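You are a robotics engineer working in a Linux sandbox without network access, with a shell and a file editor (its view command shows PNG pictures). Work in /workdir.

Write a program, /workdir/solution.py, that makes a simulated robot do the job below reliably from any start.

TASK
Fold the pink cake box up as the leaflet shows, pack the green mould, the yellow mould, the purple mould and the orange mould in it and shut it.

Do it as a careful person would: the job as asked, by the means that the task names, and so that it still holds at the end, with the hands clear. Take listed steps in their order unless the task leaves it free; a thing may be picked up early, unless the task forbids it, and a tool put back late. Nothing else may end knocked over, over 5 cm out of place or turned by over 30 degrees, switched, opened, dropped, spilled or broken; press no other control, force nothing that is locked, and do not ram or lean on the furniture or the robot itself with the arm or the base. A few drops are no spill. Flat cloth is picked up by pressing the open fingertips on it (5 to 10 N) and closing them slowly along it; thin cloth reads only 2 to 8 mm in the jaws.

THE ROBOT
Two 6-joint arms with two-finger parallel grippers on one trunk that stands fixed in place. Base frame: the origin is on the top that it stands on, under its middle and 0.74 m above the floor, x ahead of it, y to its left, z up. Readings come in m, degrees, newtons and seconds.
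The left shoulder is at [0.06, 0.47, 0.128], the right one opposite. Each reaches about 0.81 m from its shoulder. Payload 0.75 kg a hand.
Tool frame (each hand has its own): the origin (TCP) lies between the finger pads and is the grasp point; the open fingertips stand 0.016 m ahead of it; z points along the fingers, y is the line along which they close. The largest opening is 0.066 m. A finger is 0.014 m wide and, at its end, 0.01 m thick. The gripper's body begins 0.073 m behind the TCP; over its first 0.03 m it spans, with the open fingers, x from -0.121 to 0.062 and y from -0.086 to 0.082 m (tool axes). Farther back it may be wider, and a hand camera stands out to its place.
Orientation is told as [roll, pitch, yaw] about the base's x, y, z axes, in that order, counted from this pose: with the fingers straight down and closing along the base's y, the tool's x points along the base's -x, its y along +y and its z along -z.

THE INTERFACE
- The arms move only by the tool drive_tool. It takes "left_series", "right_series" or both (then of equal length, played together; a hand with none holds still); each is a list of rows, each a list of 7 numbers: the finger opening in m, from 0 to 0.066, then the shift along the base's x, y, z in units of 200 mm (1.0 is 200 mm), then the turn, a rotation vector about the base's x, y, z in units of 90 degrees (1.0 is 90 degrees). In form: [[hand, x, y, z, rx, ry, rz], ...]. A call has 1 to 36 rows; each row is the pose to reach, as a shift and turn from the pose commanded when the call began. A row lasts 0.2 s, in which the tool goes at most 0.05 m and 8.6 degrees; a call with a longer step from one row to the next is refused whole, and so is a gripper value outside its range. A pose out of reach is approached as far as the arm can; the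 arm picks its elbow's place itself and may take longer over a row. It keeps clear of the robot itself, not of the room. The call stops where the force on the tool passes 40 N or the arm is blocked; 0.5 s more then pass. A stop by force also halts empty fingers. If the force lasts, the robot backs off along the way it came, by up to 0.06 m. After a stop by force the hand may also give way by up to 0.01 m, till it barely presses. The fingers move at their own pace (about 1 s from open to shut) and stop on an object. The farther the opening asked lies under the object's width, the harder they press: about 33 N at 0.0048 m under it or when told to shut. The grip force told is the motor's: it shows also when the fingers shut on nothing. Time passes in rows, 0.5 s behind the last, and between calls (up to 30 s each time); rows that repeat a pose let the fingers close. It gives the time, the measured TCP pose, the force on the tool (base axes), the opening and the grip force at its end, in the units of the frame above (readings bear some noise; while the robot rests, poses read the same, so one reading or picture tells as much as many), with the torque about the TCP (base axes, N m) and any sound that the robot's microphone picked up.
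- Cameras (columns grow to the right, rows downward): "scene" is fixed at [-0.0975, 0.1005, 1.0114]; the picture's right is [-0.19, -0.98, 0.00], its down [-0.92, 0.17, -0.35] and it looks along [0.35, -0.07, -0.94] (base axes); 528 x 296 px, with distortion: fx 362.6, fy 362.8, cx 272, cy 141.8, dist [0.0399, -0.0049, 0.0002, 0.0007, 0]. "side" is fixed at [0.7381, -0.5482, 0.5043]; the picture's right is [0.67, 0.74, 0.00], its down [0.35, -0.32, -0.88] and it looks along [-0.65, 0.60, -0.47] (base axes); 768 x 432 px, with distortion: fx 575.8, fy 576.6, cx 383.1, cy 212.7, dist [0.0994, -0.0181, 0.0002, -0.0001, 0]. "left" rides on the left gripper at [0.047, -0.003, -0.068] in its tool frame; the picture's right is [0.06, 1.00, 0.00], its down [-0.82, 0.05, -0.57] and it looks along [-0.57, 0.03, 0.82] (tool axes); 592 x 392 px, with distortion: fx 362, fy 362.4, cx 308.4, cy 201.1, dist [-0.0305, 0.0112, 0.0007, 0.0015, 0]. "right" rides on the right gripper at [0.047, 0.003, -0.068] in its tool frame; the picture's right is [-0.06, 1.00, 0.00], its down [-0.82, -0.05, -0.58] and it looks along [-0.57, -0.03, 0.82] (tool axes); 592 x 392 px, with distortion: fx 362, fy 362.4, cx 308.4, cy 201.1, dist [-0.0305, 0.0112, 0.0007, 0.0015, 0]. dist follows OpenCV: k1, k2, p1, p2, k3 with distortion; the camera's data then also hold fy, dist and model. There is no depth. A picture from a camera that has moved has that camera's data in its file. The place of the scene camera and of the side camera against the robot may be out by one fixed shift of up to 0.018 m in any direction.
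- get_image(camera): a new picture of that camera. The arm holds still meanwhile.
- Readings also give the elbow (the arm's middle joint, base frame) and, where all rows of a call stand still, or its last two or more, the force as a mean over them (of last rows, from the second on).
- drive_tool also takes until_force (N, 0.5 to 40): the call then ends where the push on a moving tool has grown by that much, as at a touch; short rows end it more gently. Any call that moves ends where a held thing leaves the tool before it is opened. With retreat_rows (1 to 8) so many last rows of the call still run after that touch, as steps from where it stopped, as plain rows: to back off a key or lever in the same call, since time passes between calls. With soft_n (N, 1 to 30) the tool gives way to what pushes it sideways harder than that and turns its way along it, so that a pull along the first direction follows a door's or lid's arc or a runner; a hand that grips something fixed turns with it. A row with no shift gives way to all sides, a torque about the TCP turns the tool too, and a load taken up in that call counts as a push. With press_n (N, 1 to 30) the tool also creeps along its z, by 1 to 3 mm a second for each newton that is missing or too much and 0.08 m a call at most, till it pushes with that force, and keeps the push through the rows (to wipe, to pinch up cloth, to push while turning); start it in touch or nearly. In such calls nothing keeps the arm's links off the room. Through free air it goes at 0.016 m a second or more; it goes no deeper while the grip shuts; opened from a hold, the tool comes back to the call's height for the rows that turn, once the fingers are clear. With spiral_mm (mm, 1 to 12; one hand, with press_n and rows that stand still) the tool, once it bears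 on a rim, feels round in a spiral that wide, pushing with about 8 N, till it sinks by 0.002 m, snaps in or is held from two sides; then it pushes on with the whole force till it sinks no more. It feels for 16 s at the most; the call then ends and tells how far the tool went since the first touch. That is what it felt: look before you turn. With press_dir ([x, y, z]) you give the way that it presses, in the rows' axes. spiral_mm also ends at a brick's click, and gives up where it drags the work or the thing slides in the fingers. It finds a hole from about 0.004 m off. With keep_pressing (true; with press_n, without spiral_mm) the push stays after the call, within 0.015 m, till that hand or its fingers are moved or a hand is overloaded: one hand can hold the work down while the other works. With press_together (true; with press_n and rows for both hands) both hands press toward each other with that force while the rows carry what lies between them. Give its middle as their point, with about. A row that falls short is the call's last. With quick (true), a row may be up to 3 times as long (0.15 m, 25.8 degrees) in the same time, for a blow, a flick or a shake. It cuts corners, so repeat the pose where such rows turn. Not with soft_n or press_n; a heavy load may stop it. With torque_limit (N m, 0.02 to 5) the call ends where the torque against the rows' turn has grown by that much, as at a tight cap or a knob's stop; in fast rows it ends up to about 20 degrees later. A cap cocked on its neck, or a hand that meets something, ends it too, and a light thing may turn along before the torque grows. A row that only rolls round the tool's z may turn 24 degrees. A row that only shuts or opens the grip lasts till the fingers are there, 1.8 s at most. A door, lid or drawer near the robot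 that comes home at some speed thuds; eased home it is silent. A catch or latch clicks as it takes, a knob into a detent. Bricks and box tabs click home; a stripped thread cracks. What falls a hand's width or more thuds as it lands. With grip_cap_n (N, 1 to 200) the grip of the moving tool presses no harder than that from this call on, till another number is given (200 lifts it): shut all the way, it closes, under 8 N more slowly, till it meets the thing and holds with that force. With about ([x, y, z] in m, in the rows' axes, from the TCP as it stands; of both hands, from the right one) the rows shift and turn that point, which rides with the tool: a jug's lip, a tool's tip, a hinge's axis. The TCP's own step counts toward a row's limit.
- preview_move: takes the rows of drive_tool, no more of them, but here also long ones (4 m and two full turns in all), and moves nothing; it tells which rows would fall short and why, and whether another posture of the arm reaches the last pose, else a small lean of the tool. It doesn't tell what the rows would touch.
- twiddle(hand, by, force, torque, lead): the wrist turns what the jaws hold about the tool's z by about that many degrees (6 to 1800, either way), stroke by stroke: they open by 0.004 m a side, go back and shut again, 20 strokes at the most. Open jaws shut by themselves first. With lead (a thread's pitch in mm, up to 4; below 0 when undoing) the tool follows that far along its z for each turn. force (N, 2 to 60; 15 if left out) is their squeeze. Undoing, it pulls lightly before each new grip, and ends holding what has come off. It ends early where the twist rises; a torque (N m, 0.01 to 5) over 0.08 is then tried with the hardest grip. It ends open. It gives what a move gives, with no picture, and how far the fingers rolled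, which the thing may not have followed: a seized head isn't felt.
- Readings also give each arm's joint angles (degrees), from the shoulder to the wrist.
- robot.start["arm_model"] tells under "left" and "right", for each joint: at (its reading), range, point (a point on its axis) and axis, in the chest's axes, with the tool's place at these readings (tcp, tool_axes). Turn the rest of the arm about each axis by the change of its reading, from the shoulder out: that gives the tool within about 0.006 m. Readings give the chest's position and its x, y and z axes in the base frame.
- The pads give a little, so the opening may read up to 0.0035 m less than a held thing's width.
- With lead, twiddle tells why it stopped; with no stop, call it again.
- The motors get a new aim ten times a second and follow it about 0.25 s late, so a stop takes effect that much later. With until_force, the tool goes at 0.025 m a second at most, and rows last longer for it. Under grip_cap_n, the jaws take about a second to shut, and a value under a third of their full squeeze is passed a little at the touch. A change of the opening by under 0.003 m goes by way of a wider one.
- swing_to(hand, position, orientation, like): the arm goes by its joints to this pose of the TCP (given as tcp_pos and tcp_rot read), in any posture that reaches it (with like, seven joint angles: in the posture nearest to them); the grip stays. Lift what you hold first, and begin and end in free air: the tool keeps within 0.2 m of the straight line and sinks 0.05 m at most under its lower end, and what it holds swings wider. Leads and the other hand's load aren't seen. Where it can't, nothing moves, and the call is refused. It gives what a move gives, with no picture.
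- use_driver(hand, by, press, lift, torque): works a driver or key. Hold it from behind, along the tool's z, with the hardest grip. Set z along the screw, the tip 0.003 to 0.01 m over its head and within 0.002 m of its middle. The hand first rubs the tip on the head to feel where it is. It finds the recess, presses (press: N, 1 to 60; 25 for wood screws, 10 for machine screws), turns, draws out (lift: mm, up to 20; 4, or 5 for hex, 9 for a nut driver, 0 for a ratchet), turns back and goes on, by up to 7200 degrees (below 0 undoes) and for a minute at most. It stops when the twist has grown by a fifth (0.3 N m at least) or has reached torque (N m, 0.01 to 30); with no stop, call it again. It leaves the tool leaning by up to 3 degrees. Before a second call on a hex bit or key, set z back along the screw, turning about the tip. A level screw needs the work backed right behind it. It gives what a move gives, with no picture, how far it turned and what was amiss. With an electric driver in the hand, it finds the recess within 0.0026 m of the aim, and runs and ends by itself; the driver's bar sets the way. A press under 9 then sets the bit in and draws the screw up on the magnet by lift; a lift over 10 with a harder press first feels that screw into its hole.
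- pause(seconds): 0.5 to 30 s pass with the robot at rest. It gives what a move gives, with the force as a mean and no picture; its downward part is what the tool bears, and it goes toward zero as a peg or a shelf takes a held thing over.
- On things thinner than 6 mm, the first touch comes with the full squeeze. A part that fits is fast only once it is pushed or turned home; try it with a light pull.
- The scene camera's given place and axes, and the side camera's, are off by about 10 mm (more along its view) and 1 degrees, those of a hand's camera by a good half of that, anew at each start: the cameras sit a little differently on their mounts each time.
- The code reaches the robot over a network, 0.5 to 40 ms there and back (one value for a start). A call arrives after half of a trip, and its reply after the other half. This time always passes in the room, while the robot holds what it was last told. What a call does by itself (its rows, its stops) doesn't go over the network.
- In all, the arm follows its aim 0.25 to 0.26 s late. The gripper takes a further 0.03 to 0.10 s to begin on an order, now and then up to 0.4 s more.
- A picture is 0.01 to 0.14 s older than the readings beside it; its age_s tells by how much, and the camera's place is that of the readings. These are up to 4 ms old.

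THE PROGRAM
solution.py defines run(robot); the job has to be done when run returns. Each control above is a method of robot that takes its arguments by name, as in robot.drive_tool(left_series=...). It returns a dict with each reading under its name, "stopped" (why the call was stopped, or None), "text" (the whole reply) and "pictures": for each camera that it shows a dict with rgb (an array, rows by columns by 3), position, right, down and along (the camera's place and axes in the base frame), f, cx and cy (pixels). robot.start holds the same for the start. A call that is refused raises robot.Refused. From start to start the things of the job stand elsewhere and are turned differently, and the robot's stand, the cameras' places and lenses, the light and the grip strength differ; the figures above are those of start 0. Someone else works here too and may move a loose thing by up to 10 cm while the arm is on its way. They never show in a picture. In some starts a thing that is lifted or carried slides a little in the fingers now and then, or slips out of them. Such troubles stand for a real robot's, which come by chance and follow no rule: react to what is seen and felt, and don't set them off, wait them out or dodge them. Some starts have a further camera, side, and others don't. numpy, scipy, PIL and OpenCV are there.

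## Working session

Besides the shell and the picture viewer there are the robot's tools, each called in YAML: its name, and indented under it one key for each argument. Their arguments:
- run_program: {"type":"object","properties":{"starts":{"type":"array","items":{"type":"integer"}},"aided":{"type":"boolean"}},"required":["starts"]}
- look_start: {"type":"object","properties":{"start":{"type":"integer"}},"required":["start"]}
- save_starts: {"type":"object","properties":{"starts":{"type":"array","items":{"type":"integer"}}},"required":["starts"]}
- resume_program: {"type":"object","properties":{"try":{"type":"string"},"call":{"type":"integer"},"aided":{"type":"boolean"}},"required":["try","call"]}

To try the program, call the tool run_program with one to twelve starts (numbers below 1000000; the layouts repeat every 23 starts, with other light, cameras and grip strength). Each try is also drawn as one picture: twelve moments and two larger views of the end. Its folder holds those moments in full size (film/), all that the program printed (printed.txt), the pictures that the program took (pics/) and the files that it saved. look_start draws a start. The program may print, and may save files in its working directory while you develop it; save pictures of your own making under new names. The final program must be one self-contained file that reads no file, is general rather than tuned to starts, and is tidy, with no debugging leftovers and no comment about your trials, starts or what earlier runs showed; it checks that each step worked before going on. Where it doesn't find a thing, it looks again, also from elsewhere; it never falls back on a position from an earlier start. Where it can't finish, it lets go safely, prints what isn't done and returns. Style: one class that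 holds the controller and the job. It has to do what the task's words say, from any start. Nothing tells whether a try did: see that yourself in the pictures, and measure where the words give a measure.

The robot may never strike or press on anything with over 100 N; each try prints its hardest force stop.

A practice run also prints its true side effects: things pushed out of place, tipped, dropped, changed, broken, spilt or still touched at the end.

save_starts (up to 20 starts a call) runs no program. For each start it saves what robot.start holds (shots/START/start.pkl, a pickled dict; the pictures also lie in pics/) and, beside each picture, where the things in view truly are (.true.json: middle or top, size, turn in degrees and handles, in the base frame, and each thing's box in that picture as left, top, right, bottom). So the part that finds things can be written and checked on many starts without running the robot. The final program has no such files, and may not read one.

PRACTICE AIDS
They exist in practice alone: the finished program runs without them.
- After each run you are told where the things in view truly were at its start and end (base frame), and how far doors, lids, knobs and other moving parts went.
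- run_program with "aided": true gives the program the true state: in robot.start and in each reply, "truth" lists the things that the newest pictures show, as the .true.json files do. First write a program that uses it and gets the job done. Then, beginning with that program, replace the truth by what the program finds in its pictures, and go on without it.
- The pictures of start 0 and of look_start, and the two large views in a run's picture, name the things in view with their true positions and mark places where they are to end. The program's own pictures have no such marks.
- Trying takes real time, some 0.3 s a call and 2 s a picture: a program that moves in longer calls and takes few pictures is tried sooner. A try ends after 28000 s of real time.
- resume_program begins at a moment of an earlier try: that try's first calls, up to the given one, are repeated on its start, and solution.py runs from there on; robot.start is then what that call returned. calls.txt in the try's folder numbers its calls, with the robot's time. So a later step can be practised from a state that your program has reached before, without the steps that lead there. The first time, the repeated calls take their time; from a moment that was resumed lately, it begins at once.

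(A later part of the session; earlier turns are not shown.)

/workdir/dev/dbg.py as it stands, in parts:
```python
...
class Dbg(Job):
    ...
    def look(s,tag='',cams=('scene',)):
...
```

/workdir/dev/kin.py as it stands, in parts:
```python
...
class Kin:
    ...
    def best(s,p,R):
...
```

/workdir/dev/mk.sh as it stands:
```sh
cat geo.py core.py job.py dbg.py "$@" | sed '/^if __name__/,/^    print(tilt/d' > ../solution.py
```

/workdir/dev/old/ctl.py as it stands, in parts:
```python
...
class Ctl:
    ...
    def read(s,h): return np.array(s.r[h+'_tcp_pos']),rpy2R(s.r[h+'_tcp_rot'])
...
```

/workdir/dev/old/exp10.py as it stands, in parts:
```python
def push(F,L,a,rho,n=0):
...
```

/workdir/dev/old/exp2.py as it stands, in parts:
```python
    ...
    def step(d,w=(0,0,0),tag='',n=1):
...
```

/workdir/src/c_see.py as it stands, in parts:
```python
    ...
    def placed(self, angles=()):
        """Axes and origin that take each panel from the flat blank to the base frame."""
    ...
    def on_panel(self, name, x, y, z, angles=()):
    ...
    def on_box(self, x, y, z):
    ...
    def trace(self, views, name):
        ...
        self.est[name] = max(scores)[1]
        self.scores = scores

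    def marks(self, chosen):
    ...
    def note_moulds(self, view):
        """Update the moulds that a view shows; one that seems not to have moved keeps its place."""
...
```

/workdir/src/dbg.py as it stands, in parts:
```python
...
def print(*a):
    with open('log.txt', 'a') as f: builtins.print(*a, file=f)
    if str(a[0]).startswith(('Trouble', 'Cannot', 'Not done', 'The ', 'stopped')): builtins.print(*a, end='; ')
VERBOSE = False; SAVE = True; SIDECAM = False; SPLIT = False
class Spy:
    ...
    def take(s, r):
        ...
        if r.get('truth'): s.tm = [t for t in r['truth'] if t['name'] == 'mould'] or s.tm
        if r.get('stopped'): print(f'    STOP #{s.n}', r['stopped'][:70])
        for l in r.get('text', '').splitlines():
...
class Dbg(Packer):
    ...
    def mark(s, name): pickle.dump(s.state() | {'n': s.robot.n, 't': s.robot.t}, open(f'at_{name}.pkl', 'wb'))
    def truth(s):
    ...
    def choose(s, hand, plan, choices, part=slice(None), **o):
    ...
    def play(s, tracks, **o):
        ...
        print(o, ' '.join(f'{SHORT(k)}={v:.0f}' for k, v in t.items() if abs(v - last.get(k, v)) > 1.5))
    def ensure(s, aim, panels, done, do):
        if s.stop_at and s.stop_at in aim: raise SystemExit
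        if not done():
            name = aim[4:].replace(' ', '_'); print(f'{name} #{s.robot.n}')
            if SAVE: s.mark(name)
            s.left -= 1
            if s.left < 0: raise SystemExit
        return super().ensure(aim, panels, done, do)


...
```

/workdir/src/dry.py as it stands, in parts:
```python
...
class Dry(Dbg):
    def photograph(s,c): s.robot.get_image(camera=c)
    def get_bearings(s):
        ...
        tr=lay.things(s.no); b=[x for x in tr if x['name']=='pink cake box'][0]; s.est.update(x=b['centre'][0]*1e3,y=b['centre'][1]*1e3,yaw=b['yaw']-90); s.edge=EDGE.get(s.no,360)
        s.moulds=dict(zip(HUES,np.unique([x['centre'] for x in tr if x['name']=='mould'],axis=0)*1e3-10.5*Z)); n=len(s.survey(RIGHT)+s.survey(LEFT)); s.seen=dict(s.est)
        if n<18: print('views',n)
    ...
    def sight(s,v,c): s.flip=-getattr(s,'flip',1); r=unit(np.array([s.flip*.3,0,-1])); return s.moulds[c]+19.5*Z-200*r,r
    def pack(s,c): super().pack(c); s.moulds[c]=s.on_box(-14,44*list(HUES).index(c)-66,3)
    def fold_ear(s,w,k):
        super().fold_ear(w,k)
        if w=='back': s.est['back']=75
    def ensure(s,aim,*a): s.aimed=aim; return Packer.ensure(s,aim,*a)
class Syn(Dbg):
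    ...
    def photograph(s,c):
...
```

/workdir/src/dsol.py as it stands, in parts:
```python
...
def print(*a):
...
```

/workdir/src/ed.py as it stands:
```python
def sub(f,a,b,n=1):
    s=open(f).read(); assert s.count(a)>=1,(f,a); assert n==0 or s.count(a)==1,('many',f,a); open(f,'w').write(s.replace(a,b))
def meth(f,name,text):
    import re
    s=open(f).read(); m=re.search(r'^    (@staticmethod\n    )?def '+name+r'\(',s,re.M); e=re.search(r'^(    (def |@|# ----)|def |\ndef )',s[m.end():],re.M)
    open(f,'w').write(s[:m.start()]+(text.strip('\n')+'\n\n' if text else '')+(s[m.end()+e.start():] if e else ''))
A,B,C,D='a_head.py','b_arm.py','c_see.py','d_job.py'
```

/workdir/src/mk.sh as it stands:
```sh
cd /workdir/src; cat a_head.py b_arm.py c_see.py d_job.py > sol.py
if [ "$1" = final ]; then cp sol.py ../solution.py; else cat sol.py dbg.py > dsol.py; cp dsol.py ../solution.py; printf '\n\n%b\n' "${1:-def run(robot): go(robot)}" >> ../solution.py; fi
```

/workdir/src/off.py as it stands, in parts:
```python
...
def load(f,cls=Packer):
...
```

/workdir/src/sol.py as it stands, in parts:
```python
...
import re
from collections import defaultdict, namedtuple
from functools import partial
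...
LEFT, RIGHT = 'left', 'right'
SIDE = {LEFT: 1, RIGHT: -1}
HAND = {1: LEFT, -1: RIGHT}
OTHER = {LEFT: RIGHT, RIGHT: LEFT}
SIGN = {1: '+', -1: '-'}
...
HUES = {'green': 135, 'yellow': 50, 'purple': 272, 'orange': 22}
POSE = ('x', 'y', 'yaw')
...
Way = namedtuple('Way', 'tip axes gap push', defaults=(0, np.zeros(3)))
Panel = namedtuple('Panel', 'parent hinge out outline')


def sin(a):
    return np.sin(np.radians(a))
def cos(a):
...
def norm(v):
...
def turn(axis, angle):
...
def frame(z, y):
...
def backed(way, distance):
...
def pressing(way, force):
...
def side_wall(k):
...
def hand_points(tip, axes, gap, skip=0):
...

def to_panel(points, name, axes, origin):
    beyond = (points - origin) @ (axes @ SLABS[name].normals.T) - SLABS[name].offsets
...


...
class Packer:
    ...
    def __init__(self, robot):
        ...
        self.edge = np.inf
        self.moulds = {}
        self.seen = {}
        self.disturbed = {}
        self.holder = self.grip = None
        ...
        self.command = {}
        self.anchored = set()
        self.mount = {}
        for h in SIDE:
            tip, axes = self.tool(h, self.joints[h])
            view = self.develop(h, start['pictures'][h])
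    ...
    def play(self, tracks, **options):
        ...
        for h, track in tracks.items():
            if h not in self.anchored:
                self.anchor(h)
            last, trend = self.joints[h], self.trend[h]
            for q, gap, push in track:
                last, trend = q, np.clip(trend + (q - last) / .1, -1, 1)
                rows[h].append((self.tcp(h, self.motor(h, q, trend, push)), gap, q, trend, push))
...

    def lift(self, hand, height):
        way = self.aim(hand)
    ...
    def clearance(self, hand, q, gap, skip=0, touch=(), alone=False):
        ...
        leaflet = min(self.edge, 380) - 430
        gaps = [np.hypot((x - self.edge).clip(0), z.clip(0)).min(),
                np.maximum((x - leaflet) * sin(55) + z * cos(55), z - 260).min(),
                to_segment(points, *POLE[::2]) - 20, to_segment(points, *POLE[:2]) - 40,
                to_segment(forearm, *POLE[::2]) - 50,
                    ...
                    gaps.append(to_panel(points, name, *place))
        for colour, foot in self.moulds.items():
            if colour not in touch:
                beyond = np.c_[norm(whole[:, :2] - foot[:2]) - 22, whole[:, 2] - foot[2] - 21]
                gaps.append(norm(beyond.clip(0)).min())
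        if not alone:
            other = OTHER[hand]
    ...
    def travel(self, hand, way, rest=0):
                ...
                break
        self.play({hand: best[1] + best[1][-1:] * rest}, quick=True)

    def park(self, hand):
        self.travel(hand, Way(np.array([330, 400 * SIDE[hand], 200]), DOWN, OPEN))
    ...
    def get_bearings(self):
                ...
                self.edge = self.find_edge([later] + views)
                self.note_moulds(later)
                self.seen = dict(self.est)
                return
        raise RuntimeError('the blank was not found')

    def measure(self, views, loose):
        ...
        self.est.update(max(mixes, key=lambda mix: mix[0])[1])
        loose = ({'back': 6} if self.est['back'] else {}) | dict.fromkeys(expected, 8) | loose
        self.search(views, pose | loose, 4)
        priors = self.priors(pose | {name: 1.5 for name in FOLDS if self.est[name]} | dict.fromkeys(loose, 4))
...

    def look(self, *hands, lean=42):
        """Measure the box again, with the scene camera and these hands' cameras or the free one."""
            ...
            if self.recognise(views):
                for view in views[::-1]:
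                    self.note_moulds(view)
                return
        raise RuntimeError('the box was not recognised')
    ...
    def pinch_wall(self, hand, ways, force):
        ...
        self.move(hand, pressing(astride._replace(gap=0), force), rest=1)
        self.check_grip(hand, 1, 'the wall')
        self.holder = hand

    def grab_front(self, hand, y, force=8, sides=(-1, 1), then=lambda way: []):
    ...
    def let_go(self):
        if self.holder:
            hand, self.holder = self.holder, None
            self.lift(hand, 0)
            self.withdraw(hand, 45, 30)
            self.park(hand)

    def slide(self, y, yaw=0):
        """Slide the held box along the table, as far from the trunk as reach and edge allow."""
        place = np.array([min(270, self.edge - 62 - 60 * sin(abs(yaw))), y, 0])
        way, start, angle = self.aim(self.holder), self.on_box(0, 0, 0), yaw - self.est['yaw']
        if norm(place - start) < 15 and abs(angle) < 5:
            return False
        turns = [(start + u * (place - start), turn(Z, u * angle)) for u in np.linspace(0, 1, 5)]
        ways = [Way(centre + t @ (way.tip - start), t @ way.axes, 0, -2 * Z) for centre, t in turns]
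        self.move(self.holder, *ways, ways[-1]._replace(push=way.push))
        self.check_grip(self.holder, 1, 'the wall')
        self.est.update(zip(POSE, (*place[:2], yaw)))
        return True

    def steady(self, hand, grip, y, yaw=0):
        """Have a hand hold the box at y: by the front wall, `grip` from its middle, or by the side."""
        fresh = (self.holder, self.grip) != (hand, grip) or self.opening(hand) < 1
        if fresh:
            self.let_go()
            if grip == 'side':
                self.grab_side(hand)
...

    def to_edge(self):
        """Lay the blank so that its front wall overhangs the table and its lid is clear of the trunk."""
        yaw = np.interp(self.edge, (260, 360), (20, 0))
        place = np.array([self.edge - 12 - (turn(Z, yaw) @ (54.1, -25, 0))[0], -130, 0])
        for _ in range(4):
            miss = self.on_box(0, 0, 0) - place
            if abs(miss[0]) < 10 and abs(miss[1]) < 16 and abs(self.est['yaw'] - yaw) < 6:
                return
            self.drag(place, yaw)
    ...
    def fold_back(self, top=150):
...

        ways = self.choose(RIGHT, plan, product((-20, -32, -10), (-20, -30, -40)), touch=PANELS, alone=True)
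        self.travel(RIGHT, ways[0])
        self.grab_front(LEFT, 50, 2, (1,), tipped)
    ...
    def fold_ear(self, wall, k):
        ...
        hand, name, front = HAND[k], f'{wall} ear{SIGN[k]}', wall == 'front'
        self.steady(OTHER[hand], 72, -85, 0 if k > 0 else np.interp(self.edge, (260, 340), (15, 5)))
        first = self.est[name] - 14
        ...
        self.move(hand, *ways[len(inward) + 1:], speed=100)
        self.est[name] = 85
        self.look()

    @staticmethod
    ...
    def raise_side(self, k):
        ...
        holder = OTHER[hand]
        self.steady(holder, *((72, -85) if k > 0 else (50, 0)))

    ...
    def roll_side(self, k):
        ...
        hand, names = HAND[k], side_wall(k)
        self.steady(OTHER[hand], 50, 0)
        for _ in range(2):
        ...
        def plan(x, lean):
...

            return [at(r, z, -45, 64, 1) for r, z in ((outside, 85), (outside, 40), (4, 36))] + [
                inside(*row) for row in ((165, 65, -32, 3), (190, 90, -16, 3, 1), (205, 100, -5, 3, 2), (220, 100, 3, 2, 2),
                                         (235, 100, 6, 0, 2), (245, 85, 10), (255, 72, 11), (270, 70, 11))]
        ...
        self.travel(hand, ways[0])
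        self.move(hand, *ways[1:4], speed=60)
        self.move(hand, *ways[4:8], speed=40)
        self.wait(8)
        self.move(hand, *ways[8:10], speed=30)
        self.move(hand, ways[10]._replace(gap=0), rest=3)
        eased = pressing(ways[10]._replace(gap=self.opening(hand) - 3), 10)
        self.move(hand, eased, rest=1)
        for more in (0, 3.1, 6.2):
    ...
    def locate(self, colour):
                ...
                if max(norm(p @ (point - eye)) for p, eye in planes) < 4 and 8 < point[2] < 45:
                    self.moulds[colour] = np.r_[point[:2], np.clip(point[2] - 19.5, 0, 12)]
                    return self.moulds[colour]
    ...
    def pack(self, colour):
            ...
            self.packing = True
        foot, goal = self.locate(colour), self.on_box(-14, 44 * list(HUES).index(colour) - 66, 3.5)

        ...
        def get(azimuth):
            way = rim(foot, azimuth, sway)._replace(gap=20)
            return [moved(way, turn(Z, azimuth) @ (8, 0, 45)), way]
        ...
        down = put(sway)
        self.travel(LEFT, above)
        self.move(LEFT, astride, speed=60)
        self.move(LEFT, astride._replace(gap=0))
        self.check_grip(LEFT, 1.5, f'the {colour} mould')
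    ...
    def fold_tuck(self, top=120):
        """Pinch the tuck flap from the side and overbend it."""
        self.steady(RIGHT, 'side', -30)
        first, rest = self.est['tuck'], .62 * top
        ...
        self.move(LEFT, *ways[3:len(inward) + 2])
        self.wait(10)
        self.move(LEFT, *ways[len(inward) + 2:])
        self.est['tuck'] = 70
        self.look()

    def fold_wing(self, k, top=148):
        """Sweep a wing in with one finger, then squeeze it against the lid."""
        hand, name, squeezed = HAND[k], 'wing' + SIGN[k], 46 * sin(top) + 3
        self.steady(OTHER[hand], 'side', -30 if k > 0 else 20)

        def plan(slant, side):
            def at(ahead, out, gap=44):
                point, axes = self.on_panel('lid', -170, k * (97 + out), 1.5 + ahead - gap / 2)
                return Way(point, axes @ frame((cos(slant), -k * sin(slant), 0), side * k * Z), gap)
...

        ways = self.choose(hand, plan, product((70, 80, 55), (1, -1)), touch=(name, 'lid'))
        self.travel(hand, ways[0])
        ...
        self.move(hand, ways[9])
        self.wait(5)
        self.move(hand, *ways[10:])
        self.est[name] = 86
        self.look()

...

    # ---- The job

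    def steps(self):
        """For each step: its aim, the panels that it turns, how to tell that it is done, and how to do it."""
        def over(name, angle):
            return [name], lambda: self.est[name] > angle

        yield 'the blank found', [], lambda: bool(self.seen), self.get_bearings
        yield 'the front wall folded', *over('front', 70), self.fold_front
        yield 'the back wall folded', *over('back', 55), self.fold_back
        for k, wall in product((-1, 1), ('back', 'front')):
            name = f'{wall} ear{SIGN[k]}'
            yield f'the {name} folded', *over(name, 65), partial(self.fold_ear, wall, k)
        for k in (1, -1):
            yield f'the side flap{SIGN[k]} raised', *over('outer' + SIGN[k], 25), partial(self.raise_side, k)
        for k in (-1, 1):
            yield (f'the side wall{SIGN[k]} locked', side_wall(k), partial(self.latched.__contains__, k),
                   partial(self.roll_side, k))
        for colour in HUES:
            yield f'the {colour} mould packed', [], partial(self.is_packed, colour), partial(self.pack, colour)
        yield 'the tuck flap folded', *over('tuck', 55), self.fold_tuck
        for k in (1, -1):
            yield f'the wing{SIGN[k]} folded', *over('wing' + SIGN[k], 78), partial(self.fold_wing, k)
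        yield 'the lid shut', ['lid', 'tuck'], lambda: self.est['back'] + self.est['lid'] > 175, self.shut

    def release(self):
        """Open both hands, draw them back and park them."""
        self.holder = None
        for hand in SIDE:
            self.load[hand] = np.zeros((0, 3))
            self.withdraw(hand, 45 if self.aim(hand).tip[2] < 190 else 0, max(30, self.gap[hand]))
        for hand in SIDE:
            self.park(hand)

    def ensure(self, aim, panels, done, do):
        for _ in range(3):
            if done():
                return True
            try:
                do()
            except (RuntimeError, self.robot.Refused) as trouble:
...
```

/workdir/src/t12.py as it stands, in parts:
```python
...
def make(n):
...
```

```bash
cd /workdir/src; export OMP_NUM_THREADS=1; cat > t16.py <<'EOF'
from off import *
class P(Packer):
    def steady(s,*a): pass
    def travel(s,h,w,rest=0): print('from',s.joints[h]); s.joints[h]=s.solve(h,w); s.gap[h]=w.gap; s.push[h]=0*Z
    def move(s,h,*ways,speed=80,rest=0):
        for q,g,_ in [(s.joints[h],s.gap[h],0)]+s.track(h,ways,speed)[:5]:
            tip,ax,J,L=s.chain(h,q); pts=hand_points(tip,ax,g); Jac=np.cross(L,tip-J)
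            d={n:to_panel(pts,n,*p) for n,p in s.placed().items()}; n=min(d,key=d.get)
            print(q,tip,'z',ax[:,2].round(2),'clr %.0f'%s.clearance(h,q,g,2,('wing+','lid')),n,round(d[n]),'low',pts[pts[:,2].argmin()],'foot %.0f'%(to_segment(pts,J[0]-120*Z,J[0]-50*Z)-93),'elbow',J[2],'wrist',J[3])
        raise SystemExit
for f in ('071_start2/look31','071_start2/look32','071_start10/look29'):
    s,V,d=load(f'../runs/{f}.pkl',P); s.measure(V,s.disturbed); print(f,s.moulds)
    try: s.fold_wing(1)
    except SystemExit: pass
EOF
python3 t16.py
```

```text
071_start2/look31 {'green': array([251.4, -94. ,   8. ]), 'yellow': array([256.7, -50.4,   8. ]), 'purple': array([253.3,  -5. ,   8. ]), 'orange': array([256.8,  40.3,   8. ])}
from [ 45.5  26.5  45.9  13.6 105.8 -83.9]
[ 50.1  -1.9 161.8 136.8  64.9   8.2] [161.1 141.1 112.4] z [ 0.  -1.  -0.2] clr 7 wing+ 31 low [148.4 252.7   7.5] foot 23 elbow [ 90.9 432.2 431.5] wrist [157.6 353.8 149.8]
[ 52.2  -1.  160.3 139.   64.1   8. ] [161.1 131.6 112.4] z [ 0.  -1.  -0.2] clr 7 wing+ 23 low [148.4 243.2   7.5] foot 30 elbow [ 92.5 427.1 430.7] wrist [157.6 344.3 149.8]
[ 54.2   0.  158.8 140.9  63.2   7.7] [161.1 122.1 112.4] z [ 0.  -1.  -0.2] clr 7 wing+ 17 low [148.3 233.7   7.5] foot 37 elbow [ 93.9 421.9 429.7] wrist [157.6 334.8 149.8]
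[ 56.    1.  157.3 142.7  62.4   7.6] [161.1 112.6 112.4] z [ 0.  -1.  -0.2] clr 7 wing+ 15 low [148.3 224.2   7.5] foot 45 elbow [ 95.2 416.6 428.6] wrist [157.6 325.3 149.8]
[ 57.7   1.9 155.7 144.3  61.5   7.4] [161.1 103.1 112.4] z [ 0.  -1.  -0.2] clr 7 wing+ 14 low [148.3 214.7   7.5] foot 53 elbow [ 96.3 411.3 427.5] wrist [157.6 315.8 149.8]
[ 55.9   2.2 155.  142.2  61.5   8.4] [168.1 103.1 113.1] z [ 0.  -1.  -0.2] clr 8 wing+ 7 low [155.3 214.7   8.2] foot 56 elbow [ 98.9 411.4 427.1] wrist [164.5 315.8 150.4]
071_start2/look32 {'green': array([251.4, -94. ,   8. ]), 'yellow': array([256.7, -50.4,   8. ]), 'purple': array([253.3,  -5. ,   8. ]), 'orange': array([256.8,  40.3,   8. ])}
from [ 45.7  26.7  45.6  13.6 105.9 -83.7]
[ 50.4  -0.9 161.  137.3  65.    6.7] [163.3 137.4 111.3] z [ 0.  -1.  -0.2] clr 6 back 68 low [153.  249.    6.1] foot 26 elbow [ 93.9 428.2 430.7] wrist [159.5 350.1 148.5]
[ 52.5  -0.  159.6 139.4  64.1   6.5] [163.3 127.9 111.3] z [ 0.  -1.  -0.2] clr 6 back 61 low [153.  239.5   6.1] foot 33 elbow [ 95.3 423.1 429.7] wrist [159.5 340.6 148.5]
[ 54.4   0.9 158.1 141.3  63.3   6.3] [163.3 118.4 111.3] z [ 0.  -1.  -0.2] clr 6 back 53 low [153.  230.    6.1] foot 41 elbow [ 96.5 417.9 428.7] wrist [159.4 331.1 148.5]
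[ 56.2   1.8 156.5 143.   62.4   6.2] [163.2 108.9 111.3] z [ 0.  -1.  -0.2] clr 6 wing+ 46 low [152.9 220.5   6.1] foot 49 elbow [ 97.6 412.7 427.6] wrist [159.4 321.6 148.5]
[ 57.8   2.8 155.  144.6  61.6   6. ] [163.2  99.4 111.3] z [ 0.  -1.  -0.2] clr 6 lid 38 low [152.9 211.    6.1] foot 56 elbow [ 98.6 407.5 426.4] wrist [159.4 312.1 148.5]
[ 56.1   3.  154.2 142.5  61.5   7. ] [170.1  99.4 112.1] z [ 0.  -1.  -0.2] clr 7 wing+ 35 low [159.9 211.    6.9] foot 60 elbow [101.1 407.8 426.1] wrist [166.3 312.1 149.3]
071_start10/look29 {'green': array([255.6, -97.1,   8. ]), 'yellow': array([260.9, -51.8,   8. ]), 'purple': array([257.3,  -7.9,   8. ]), 'orange': array([256.2,  34.1,   8. ])}
from [ 45.6  27.   45.1  13.7 106.3 -83.7]
[ 47.7  -2.2 158.8 132.4  63.4  17.7] [173.  132.2 117.4] z [ 0.  -1.  -0.2] clr 14 back 68 low [195.4 243.9  14.2] foot 38 elbow [ 90.1 432.6 429.8] wrist [172.  344.9 154.9]
[ 49.8  -1.2 157.4 134.4  62.5  17.4] [173.  122.7 117.4] z [ 0.  -1.  -0.2] clr 14 back 60 low [195.5 234.4  14.2] foot 45 elbow [ 92.1 427.5 429. ] wrist [172.  335.4 154.9]
[ 51.7  -0.2 156.  136.3  61.6  17.1] [173.  113.2 117.4] z [ 0.  -1.  -0.2] clr 14 back 53 low [195.5 224.9  14.2] foot 52 elbow [ 93.9 422.3 428. ] wrist [172.1 325.9 154.9]
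[ 53.5   0.8 154.5 138.   60.7  16.9] [173.1 103.7 117.4] z [ 0.  -1.  -0.2] clr 14 wing+ 46 low [195.6 215.4  14.2] foot 59 elbow [ 95.6 417.  426.9] wrist [172.1 316.4 154.9]
[ 55.1   1.8 152.9 139.6  59.9  16.7] [173.1  94.2 117.4] z [ 0.  -1.  -0.2] clr 14 wing+ 37 low [195.6 205.9  14.2] foot 67 elbow [ 97.1 411.7 425.8] wrist [172.2 306.9 154.9]
[ 53.5   2.3 152.1 137.7  60.1  17.5] [180.1  94.2 117.4] z [ 0.  -1.  -0.2] clr 14 wing+ 35 low [202.6 205.9  14.2] foot 71 elbow [100.3 410.6 425.1] wrist [179.2 306.9 154.9]
```

```bash
cd /workdir/src; export OMP_NUM_THREADS=1; python3 - <<'EOF'
from ed import *
sub(B,"""        gaps = [np.hypot((x - self.edge).clip(0), z.clip(0)).min(),
""","""        gaps = [np.hypot((x - self.edge).clip(0), z.clip(0)).min(),
                np.hypot((norm(points[:, :2] - self.board) - 120).clip(0), (z - 10).clip(0)).min(),
""")
sub(B,"""        self.moulds = {}
""","""        self.moulds = {}
        self.board = np.full(2, np.inf)
""")
sub(D,"""                self.note_moulds(later)
""","""                self.note_moulds(later)
                if self.moulds:
                    self.board = np.mean(list(self.moulds.values()), 0)[:2]
""")
EOF
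sh mk.sh; cat > t17.py <<'EOF'
from t12 import *
for n in (2,12):
  for k in (1,-1):
    s=make(n); s.board=np.mean(list(s.moulds.values()),0)[:2]; s.moulds={}; hand=HAND[k]; name='wing'+SIGN[k]
    s.est.update({'front':88,'back':91,'lid':0,'tuck':69,'back ear+':89,'back ear-':89,'front ear+':89,'front ear-':89}); s.est.update(zip(side_wall(1)+side_wall(-1),(90,86,94)*2)); at(s,-30 if k>0 else 20,0)
    if k<0: s.est['wing+']=93
    squeezed=46*sin(160)+3
    for along in (170,180):
      for side in (1,-1):
        o=f'{n} {k} {along} {side:2d} '
        for slant in (55,62,70,75,80):
            def at_(ahead, out, gap=44):
                point, axes = s.on_panel('lid', -along, k * (97 + out), 1.5 + ahead - gap / 2)
                return Way(point, axes @ frame((cos(slant), -k * sin(slant), 0), side * k * Z), gap)
            W=[at_(-26, 75), at_(-26, 37), at_(-12, 37), at_(5, 35), at_(18, 26), at_(26, 14), at_(31, 2), at_(32, -11), at_(32, -40, 40), at_(squeezed - 1.5, -40, squeezed), at_(56, -40, 64), at_(56, 30, 64)]
            q=None; m=[]
            for w in W: q=s.solve(hand,w,q); m.append((s.margin(hand,q),s.clearance(hand,q,w.gap,2,(name,'lid'),True)))
            m=np.array(m); o+='| %d: %3.0f@%-2d %3.0f@%-2d'%(slant,m[:,0].min(),m[:,0].argmin(),m[:,1].min(),m[:,1].argmin())
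        print(o)
EOF
python3 t17.py
```

```text
2 1 170  1 | 55:  19@1    0@9 | 62:  25@0    1@9 | 70:  21@0    4@9 | 75:  19@1    7@9 | 80:  13@1   10@9 
2 1 170 -1 | 55:  19@1    0@9 | 62:  25@0    1@9 | 70:  21@0    4@9 | 75:  19@0    7@9 | 80:  18@0    3@11
2 1 180  1 | 55:  19@1    0@8 | 62:  24@1    0@8 | 70:  22@0    0@9 | 75:  20@0    0@9 | 80:  15@1    3@9 
2 1 180 -1 | 55:  19@1    0@8 | 62:  24@1    0@8 | 70:  22@0    0@9 | 75:  20@0    0@9 | 80:  18@0    3@9 
2 -1 170  1 | 55:  20@1    0@9 | 62:  24@0    1@9 | 70:  20@0    4@9 | 75:  18@0    7@9 | 80:  13@1   10@9 
2 -1 170 -1 | 55:  20@1    0@9 | 62:  24@0    1@9 | 70:  20@0    4@9 | 75:  18@0    7@9 | 80:  16@0   10@9 
2 -1 180  1 | 55:  20@1    0@8 | 62:  25@0    0@8 | 70:  21@0    0@9 | 75:  18@0    0@9 | 80:  16@1    3@9 
2 -1 180 -1 | 55:  20@1    0@8 | 62:  25@0    0@8 | 70:  21@0    0@9 | 75:  18@0    0@9 | 80:  17@0    3@9 
12 1 170  1 | 55:   5@1    0@9 | 62:  14@1    1@9 | 70:  10@1    4@9 | 75:   6@1    7@9 | 80:   3@1   -1@0 
12 1 170 -1 | 55:   5@1    0@9 | 62:  14@1    1@9 | 70:  15@0    4@9 | 75:  12@0    7@9 | 80:  10@0   -1@0 
12 1 180  1 | 55:   4@1    0@8 | 62:  12@1    0@8 | 70:  13@1    0@9 | 75:   8@1    0@9 | 80:   4@1    3@9 
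12 1 180 -1 | 55:   4@1    0@8 | 62:  12@1    0@8 | 70:  15@0    0@9 | 75:  13@0    0@9 | 80:  11@0    3@9 
12 -1 170  1 | 55:   5@1    0@9 | 62:  14@1    1@9 | 70:  11@1    4@9 | 75:   6@1    6@0 | 80:   3@1   -9@0 
12 -1 170 -1 | 55:   5@1    0@9 | 62:  14@1    1@9 | 70:  13@0    4@9 | 75:  10@0    6@0 | 80:   9@0   -9@0 
12 -1 180  1 | 55:   5@1    0@8 | 62:  12@1    0@8 | 70:  14@0    0@9 | 75:   8@1    0@9 | 80:   4@1   -3@0 
12 -1 180 -1 | 55:   5@1    0@8 | 62:  12@1    0@8 | 70:  14@0    0@9 | 75:  11@0    0@9 | 80:   9@0   -3@0 
```

```bash
cd /workdir/src; export OMP_NUM_THREADS=1; cat > e3.py <<'EOF'
from ed import *
sub(C,"        self.scores = scores\n","")
sub(A,"from collections import defaultdict, namedtuple","from collections import Counter, defaultdict, namedtuple")
sub(A,"""Panel = namedtuple('Panel', 'parent hinge out outline')
""","""Panel = namedtuple('Panel', 'parent hinge out outline')
# A step of the job: its aim, the panels that it turns, how to tell that it is done, and how to do it.
Step = namedtuple('Step', 'aim panels done do')
""")
sub(A,'''def to_panel(''','''def to_disc(points, foot, radius, height):
    beyond = np.c_[norm(points[:, :2] - foot[:2]) - radius, points[:, 2] - height]
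    return norm(beyond.clip(0)).min()


def to_panel(''')
sub(B,"""                np.hypot((norm(points[:, :2] - self.board) - 120).clip(0), (z - 10).clip(0)).min(),
""","")
sub(B,"self.board = np.full(2, np.inf)","self.board = []")
sub(B,"""        for colour, foot in self.moulds.items():
            if colour not in touch:
                beyond = np.c_[norm(whole[:, :2] - foot[:2]) - 22, whole[:, 2] - foot[2] - 21]
                gaps.append(norm(beyond.clip(0)).min())
""","""        gaps += [to_disc(points, spot, 60, 10) for spot in self.board]
        gaps += [to_disc(whole, foot, 22, foot[2] + 21) for colour, foot in self.moulds.items()
                 if colour not in touch]
""")
sub(D,"""                if self.moulds:
                    self.board = np.mean(list(self.moulds.values()), 0)[:2]
""","""                self.board = list(self.moulds.values())
""")
# trail
sub(B,"""        self.anchored = set()
""","""        self.anchored = set()
        self.trail = {h: [] for h in SIDE}
        self.active = LEFT
""")
sub(B,"""            if h not in self.anchored:
                self.anchor(h)
""","""            if h not in self.anchored:
                self.anchor(h)
            self.active = h
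            self.trail[h] += [(self.joints[h], self.gap[h], self.push[h]), *track]
""")
sub(B,"""        self.play({hand: best[1] + best[1][-1:] * rest}, quick=True)
""","""        self.play({hand: best[1] + best[1][-1:] * rest}, quick=True)
        self.trail[hand] = []
""")
sub(B,'''    def lift(self''','''    def retrace(self, hand):
        """Go back the way that the hand came since it was last in free air or at rest."""
        trail, self.trail[hand] = self.trail[hand], []
        if trail:
            nearest = np.argmin([norm(q - self.joints[hand]) for q, _, _ in trail])
            self.play({hand: [(q, gap, 0 * Z) for q, gap, _ in trail[nearest::-1]]}, quick=True)
            self.trail[hand] = []

    def lift(self''')
sub(D,"""        self.check_grip(hand, 1, 'the wall')
        self.holder = hand
""","""        self.check_grip(hand, 1, 'the wall')
        self.holder, self.trail[hand] = hand, []
""")
meth(D,'slide','''
    def slide(self, y, yaw=0):
        """Slide the held box along the table, as far from the trunk as reach and edge allow."""
        way, start, first = self.aim(self.holder), self.on_box(0, 0, 0), self.est['yaw']
        place, angle = np.array([min(270, self.edge - 62 - 60 * sin(abs(yaw))), y, 0.]), yaw - first
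        for _ in range(8 if self.board else 0):
            spots = start + (self.board - place) @ turn(Z, angle)
            if min(to_panel(spots, name, *at) for name, at in self.placed().items()) < 45:
                place[1] -= 5
        if norm(place - start) < 15 and abs(angle) < 5:
            return False
        turns = [(start + u * (place - start), turn(Z, u * angle)) for u in np.linspace(0, 1, 5)]
        ways = [Way(centre + t @ (way.tip - start), t @ way.axes, 0, -2 * Z) for centre, t in turns]
        self.move(self.holder, *ways, ways[-1]._replace(push=way.push))
        self.trail[self.holder] = []
        self.est.update(zip(POSE, (*place[:2], yaw)))
        self.check_grip(self.holder, 1, 'the wall')
        return True
''')
sub(D,"""        yaw = np.interp(self.edge, (260, 360), (20, 0))
        place = np.array([self.edge - 12 - (turn(Z, yaw) @ (54.1, -25, 0))[0], -130, 0])
""","""        y, yaw = self.by_edge(-165, -152, -145), self.by_edge(20, 19, 5)
        place = np.array([self.edge - 12 - (turn(Z, yaw) @ (54.1, -25, 0))[0], y, 0])
""")
sub(D,"abs(miss[1]) < 16 and abs(self.est['yaw'] - yaw) < 6","abs(miss[1]) < 13 and abs(self.est['yaw'] - yaw) < 5")
sub(D,'''    def slide(self''','''    def by_edge(self, *values):
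        """A value that depends on the table's depth: for a narrow, a middling and a deep table."""
        return np.interp(self.edge, (260, 310, 355), values)

    def slide(self''')
sub(D,"""        ways = self.choose(RIGHT, plan, product((-20, -32, -10), (-20, -30, -40)), touch=PANELS, alone=True)
""","""        self.to_edge(1.6)
        ways = self.choose(RIGHT, plan, product((-20, -32, -10), (-20, -30, -40)), touch=PANELS, alone=True)
""")
sub(D,"def to_edge(self):","def to_edge(self, slack=1):")
sub(D,"""            miss = self.on_box(0, 0, 0) - place
            if abs(miss[0]) < 10 and abs(miss[1]) < 13 and abs(self.est['yaw'] - yaw) < 5:
""","""            miss = np.array([self.est[key] for key in POSE]) - (*place[:2], yaw)
            if (abs(miss) < slack * np.array([10, 13, 5])).all():
""")
sub(D,"self.steady(OTHER[hand], 72, -85, 0 if k > 0 else np.interp(self.edge, (260, 340), (15, 5)))",
      "self.steady(OTHER[hand], 72, *((-90, 0) if k > 0 else (self.by_edge(-38, -58, -66), self.by_edge(15, 9, 5))))")
sub(D,"""        self.est[name] = 85
        self.look()
""","""        self.est[name] = 85
        self.look(flaps=[name])
""")
sub(D,"((72, -85) if k > 0 else (50, 0))","((72, -90) if k > 0 else (50, 0))")
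sub(D,"self.steady(OTHER[hand], 50, 0)","self.steady(OTHER[hand], 50, -50 if k > 0 else 0)")
sub(D,"""            return [at(r, z, -45, 64, 1) for r, z in ((outside, 85), (outside, 40), (4, 36))] + [
""","""            approach = (outside, 85), (outside, 52), (outside - 30, 39), (4, 36)
            return [at(r, z, -45, 64, 1) for r, z in approach] + [
""")
sub(D,"""        self.move(hand, *ways[1:4], speed=60)
        self.move(hand, *ways[4:8], speed=40)
        self.wait(8)
        self.move(hand, *ways[8:10], speed=30)
        self.move(hand, ways[10]._replace(gap=0), rest=3)
        eased = pressing(ways[10]._replace(gap=self.opening(hand) - 3), 10)
""","""        self.move(hand, *ways[1:5], speed=60)
        self.move(hand, *ways[5:9], speed=40)
        self.wait(8)
        self.move(hand, *ways[9:11], speed=30)
        self.move(hand, ways[11]._replace(gap=0), rest=3)
        eased = pressing(ways[11]._replace(gap=self.opening(hand) - 3), 10)
""")
# look
sub(D,'''    def look(self, *hands, lean=42):''','''    def look(self, *hands, lean=42, flaps=()):''')
sub(D,"""                for view in views[::-1]:
                    self.note_moulds(view)
""","""                for name in flaps:
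                    self.trace(views, name)
                    self.seen[name] = self.est[name]
                for view in views[::-1]:
                    self.note_moulds(view)
""")
sub(D,"""        loose = ({'back': 6} if self.est['back'] else {}) | dict.fromkeys(expected, 8) | loose
""","""        limp = ['back'] + [name for name in ('wing+', 'wing-') if self.est[name] < 45] if self.est['back'] else []
        loose = dict.fromkeys(limp, 6) | dict.fromkeys(expected, 8) | loose
""")
sub(D,"""        self.est['tuck'] = 70
        self.look()""","""        self.est['tuck'] = 70
        self.look(flaps=['tuck'])""")
sub(D,"def fold_wing(self, k, top=148)","def fold_wing(self, k, top=158)")
sub(D,"self.steady(OTHER[hand], 'side', -30 if k > 0 else 20)","self.steady(OTHER[hand], 'side', self.by_edge(-55, -40, -30) if k > 0 else self.by_edge(45, 30, 20))")
sub(D,"self.steady(RIGHT, 'side', -30)","self.steady(RIGHT, 'side', self.by_edge(-55, -40, -30))")
sub(D,"self.on_panel('lid', -170, k * (97 + out)","self.on_panel('lid', -167, k * (97 + out)")
sub(D,"product((70, 80, 55), (1, -1)), touch=(name, 'lid'))","product((75, 70, 62), (1, -1)), touch=(name, 'lid'), room=8)")
sub(D,"""        self.wait(5)
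        self.move(hand, *ways[10:])
        self.est[name] = 86
        self.look()""","""        self.wait(10)
        self.move(hand, *ways[10:])
        self.est[name] = 93
        self.look(flaps=[name])""")
sub(D,"""        if self.holder:
            self.let_go()
            self.look(LEFT)
""","""        if self.est['lid'] < 25:
            self.steady(LEFT, 'side', self.by_edge(45, 30, 20))
            self.let_go()
            self.look(LEFT)
""")
# moulds
sub(D,"np.clip(point[2] - 19.5, 0, 12)","np.clip(point[2] - 18.2, 0, 12)")
sub(D,"44 * list(HUES).index(colour) - 66, 3.5)","44 * list(HUES).index(colour) - 66, 4.5)")
sub(D,"_replace(gap=20)","_replace(gap=18)")
sub(D,"""        self.travel(LEFT, above)
        self.move(LEFT, astride, speed=60)
""","""        self.travel(LEFT, above, rest=2)
        sight = self.sight(self.photograph(LEFT), colour)
        print('    above', sight and norm(np.cross(foot + 18 * Z - sight[0], sight[1])))
        if not sight or norm(np.cross(foot + 18 * Z - sight[0], sight[1])) > 7:
            raise RuntimeError(f'the {colour} mould is no longer where it was')
        self.move(LEFT, astride, speed=60)
""")
s=open(D).read(); i=s.index('    # ---- The job'); j=s.index('def run(robot)')
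open(D,'w').write(s[:i]+'''    # ---- The job

    def steps(self):
        est = self.est

        def folded(name, angle, unless='', beyond=np.inf):
            """A fold counts as done above an angle, and once the panel that hides it is folded."""
            return [name], lambda: est[name] > angle or est.get(unless, 0) > beyond

        def packed(colour):
            return self.is_packed(colour) or est['tuck'] > 40

        yield 'the blank found', [], lambda: bool(self.seen), self.get_bearings
        yield 'the front wall folded', *folded('front', 70, 'back', 55), self.fold_front
        yield 'the back wall folded', *folded('back', 55), self.fold_back
        for k, wall in product((-1, 1), ('back', 'front')):
            name = f'{wall} ear{SIGN[k]}'
            yield (f'the {name} folded', *folded(name, 65, 'outer' + SIGN[k], 25),
                   partial(self.fold_ear, wall, k))
        for k in (1, -1):
            yield f'the side flap{SIGN[k]} raised', *folded('outer' + SIGN[k], 25), partial(self.raise_side, k)
        for k in (-1, 1):
            yield (f'the side wall{SIGN[k]} locked', side_wall(k), partial(self.latched.__contains__, k),
                   partial(self.roll_side, k))
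        for colour in HUES:
            yield f'the {colour} mould packed', [], partial(packed, colour), partial(self.pack, colour)
        yield 'the tuck flap folded', *folded('tuck', 55, 'lid', 25), self.fold_tuck
        for k in (1, -1):
            name = 'wing' + SIGN[k]
            yield f'the {name} folded', *folded(name, 86, 'lid', 25), partial(self.fold_wing, k)
        yield 'the lid shut', ['lid', 'tuck'], lambda: est['back'] + est['lid'] > 175, self.shut

    def attempt(self, what, action, *arguments):
        try:
            action(*arguments)
            return True
        except (RuntimeError, self.robot.Refused) as trouble:
            print(f'Trouble with {what}: {trouble}')
            return False

    def leave(self, hand):
        way = self.aim(hand)
        self.load[hand] = np.zeros((0, 3))
        if self.clearance(hand, self.joints[hand], way.gap) < 15 or 1 < self.opening(hand) < 14:
            self.move(hand, backed(way._replace(gap=max(16, way.gap)), 3))
            self.withdraw(hand, 45, max(24, way.gap))

    def release(self):
        """Draw the working hand back the way it came, then the other, and park them open."""
        hands = sorted(SIDE, key=lambda h: (h == self.holder, h != self.active))
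        self.holder = None
        for hand in hands:
            self.attempt('drawing back', self.retrace, hand)
            any(self.attempt('letting go', self.leave, hand) for _ in range(3))
        for hand in hands:
            any(self.attempt('parking', self.park, hand) for _ in range(3))

    def take(self, step):
        """Do a step. After trouble, let go and find out how things stand."""
        if not self.attempt(f'getting {step.aim}', step.do):
            self.release()
            if self.seen:
                self.disturbed = dict.fromkeys(step.panels, 25)
                flaps = [name for name in step.panels if 'ear' in name or 'wing' in name]
                self.look(LEFT, RIGHT, flaps=flaps)

    def work(self):
        steps, tries = [Step(*step) for step in self.steps()], Counter()
        while left := [step for step in steps if not step.done()]:
            tries[left[0].aim] += 1
            if tries[left[0].aim] > 4 or not self.attempt('going on', self.take, left[0]):
                break
        self.release()
        print('Not done: ' + ', '.join(step.aim for step in left) if left else 'The box is packed and shut.')


'''+s[j:])
sub(B,"""            self.trail[h] += [(self.joints[h], self.gap[h], self.push[h]), *track]
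""","""            self.trail[h] += [(self.joints[h], self.gap[h], self.push[h]), *track]
""")
sub('dbg.py','''    def ensure(s, aim, panels, done, do):
        if s.stop_at and s.stop_at in aim: raise SystemExit
        if not done():
            name = aim[4:].replace(' ', '_'); print(f'{name} #{s.robot.n}')
            if SAVE: s.mark(name)
            s.left -= 1
            if s.left < 0: raise SystemExit
        return super().ensure(aim, panels, done, do)
''','''    def take(s, step):
        aim = step.aim
        if s.stop_at and s.stop_at in aim: raise SystemExit
        name = aim[4:].replace(' ', '_'); print(f'{name} #{s.robot.n}')
        if SAVE: s.mark(f'{name}_{s.robot.n}')
        s.left -= 1
        if s.left < 0: raise SystemExit
        return super().take(step)
    def trace(s, views, name):
        super().trace(views, name); print(f'  trace {s.est[name]:.0f}[{s.truth().get(name, 999):.0f}]')
''')
sub('dbg.py',"l[:120]","l[:200]")
sub('dbg.py',"r['stopped'][:70]","r['stopped'][:90], [np.round(r[h + '_wrist_force']) for h in SIDE]")
sub('dbg.py',"builtins.print(*a, end='; ')","builtins.print(str(a[0])[:110], *a[1:], end='; ')")
sub('dry.py',"    def ensure(s,aim,*a): s.aimed=aim; return Packer.ensure(s,aim,*a)","    def take(s,step): s.aimed=step.aim; return Packer.take(s,step)\n    def trace(s,v,n): pass")
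sub('dry.py',"n=len(s.survey","s.board=list(s.moulds.values()); n=len(s.survey")
sub('dry.py',"def pack(s,c): super().pack(c); s.moulds[c]=s.on_box(-14,44*list(HUES).index(c)-66,3)","def pack(s,c): super().pack(c); s.moulds[c]=s.on_box(-14,44*list(HUES).index(c)-66,3)\n    def is_packed(s,c): return s.est['tuck']>40 or super().is_packed(c)")
EOF
python3 e3.py; sh mk.sh; (python3 dry.py 12 4 > ../tmp/o1.txt 2>&1 &) ; time python3 dry.py 8 7; sleep 10; cat ../tmp/o1.txt
```

```text
    tight fold_ear left ((84, 72, 50, 28, 5), (49, 46, 42, 36, 34), (42, 42, 40, 36, 35)) margin 11@0 room 1@1 < back ear+ folded
    tight roll_side right (6, 16) margin 39@10 room 3@11 < side wall- locked
    tight roll_side left (6, 16) margin 30@9 room 3@11 < side wall+ locked
    above 0.4310218283491096 < green mould packed
    above 0.4310218283491096 < yellow mould packed
    above 0.43102182834912384 < purple mould packed
    above 0.4310218283491096 < orange mould packed
The box is packed and shut. < lid shut
    !! travel room left -4 park < front wall folded
    tight fold_ear left ((90, 78, 50, 28, 5), (53, 50, 42, 36, 34), (42, 42, 40, 36, 35)) margin 13@0 room 2@1 < back ear+ folded
    tight roll_side right (6, 16) margin 36@10 room 3@11 < side wall- locked
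    tight roll_side left (6, 16) margin 28@9 room 3@11 < side wall+ locked
    above 0.4310218283491096 < green mould packed
    above 0.4310218283491096 < yellow mould packed
    above 0.4310218283491096 < purple mould packed
    above 0.4310218283491096 < orange mould packed
The box is packed and shut. < lid shut
real	4m55.023s
user	4m49.316s
sys	0m0.192s
```

```bash
cd /workdir/src; ls -la; cat mk.sh; cat ../tmp/o1.txt | tail -60; wc -l a_head.py b_arm.py c_see.py d_job.py
```

```text
total 452
drwxr-xr-x 2 agent agent  4096 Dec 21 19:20 .
drwxr-xr-x 9 agent agent  4096 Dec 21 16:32 ..
-rw-r--r-- 1 agent agent  9341 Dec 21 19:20 a_head.py
-rw-r--r-- 1 agent agent 16840 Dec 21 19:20 b_arm.py
-rw-r--r-- 1 agent agent 17351 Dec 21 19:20 c_see.py
-rw-r--r-- 1 agent agent 62642 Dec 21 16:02 cal.pkl
-rw-r--r-- 1 agent agent 34622 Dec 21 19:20 d_job.py
-rw-r--r-- 1 agent agent  7851 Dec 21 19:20 dbg.py
-rw-r--r-- 1 agent agent  4744 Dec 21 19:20 dry.py
-rw-r--r-- 1 agent agent 86005 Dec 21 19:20 dsol.py
-rw-r--r-- 1 agent agent  5484 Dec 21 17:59 e1.py
-rw-r--r-- 1 agent agent  1330 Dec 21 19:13 e2.py
-rw-r--r-- 1 agent agent 14741 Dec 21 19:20 e3.py
-rw-r--r-- 1 agent agent   510 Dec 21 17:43 ed.py
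-rw-r--r-- 1 agent agent   157 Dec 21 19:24 log.txt
-rw-r--r-- 1 agent agent   254 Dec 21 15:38 mk.sh
-rw-r--r-- 1 agent agent  1198 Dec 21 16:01 off.py
-rw-r--r-- 1 agent agent 78154 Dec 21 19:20 sol.py
-rw-r--r-- 1 agent agent  1375 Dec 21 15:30 t1.py
-rw-r--r-- 1 agent agent   435 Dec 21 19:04 t10.py
-rw-r--r-- 1 agent agent  1078 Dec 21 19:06 t11.py
-rw-r--r-- 1 agent agent  1914 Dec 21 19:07 t12.py
-rw-r--r-- 1 agent agent   709 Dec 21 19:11 t13.py
-rw-r--r-- 1 agent agent  1235 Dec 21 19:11 t14.py
-rw-r--r-- 1 agent agent   697 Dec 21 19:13 t15.py
-rw-r--r-- 1 agent agent   913 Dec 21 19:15 t16.py
-rw-r--r-- 1 agent agent  1298 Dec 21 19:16 t17.py
-rw-r--r-- 1 agent agent  1240 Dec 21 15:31 t2.py
-rw-r--r-- 1 agent agent   760 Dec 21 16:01 t3.py
-rw-r--r-- 1 agent agent  2486 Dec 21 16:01 t4.py
-rw-r--r-- 1 agent agent   551 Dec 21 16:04 t5.py
-rw-r--r-- 1 agent agent   922 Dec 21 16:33 t6.py
-rw-r--r-- 1 agent agent   355 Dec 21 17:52 t7.py
-rw-r--r-- 1 agent agent   440 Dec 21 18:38 t8.py
-rw-r--r-- 1 agent agent   313 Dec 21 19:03 t9.py
cd /workdir/src; cat a_head.py b_arm.py c_see.py d_job.py > sol.py
if [ "$1" = final ]; then cp sol.py ../solution.py; else cat sol.py dbg.py > dsol.py; cp dsol.py ../solution.py; printf '\n\n%b\n' "${1:-def run(robot): go(robot)}" >> ../solution.py; fi
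  235 a_head.py
  334 b_arm.py
  321 c_see.py
  691 d_job.py
 1581 total
```

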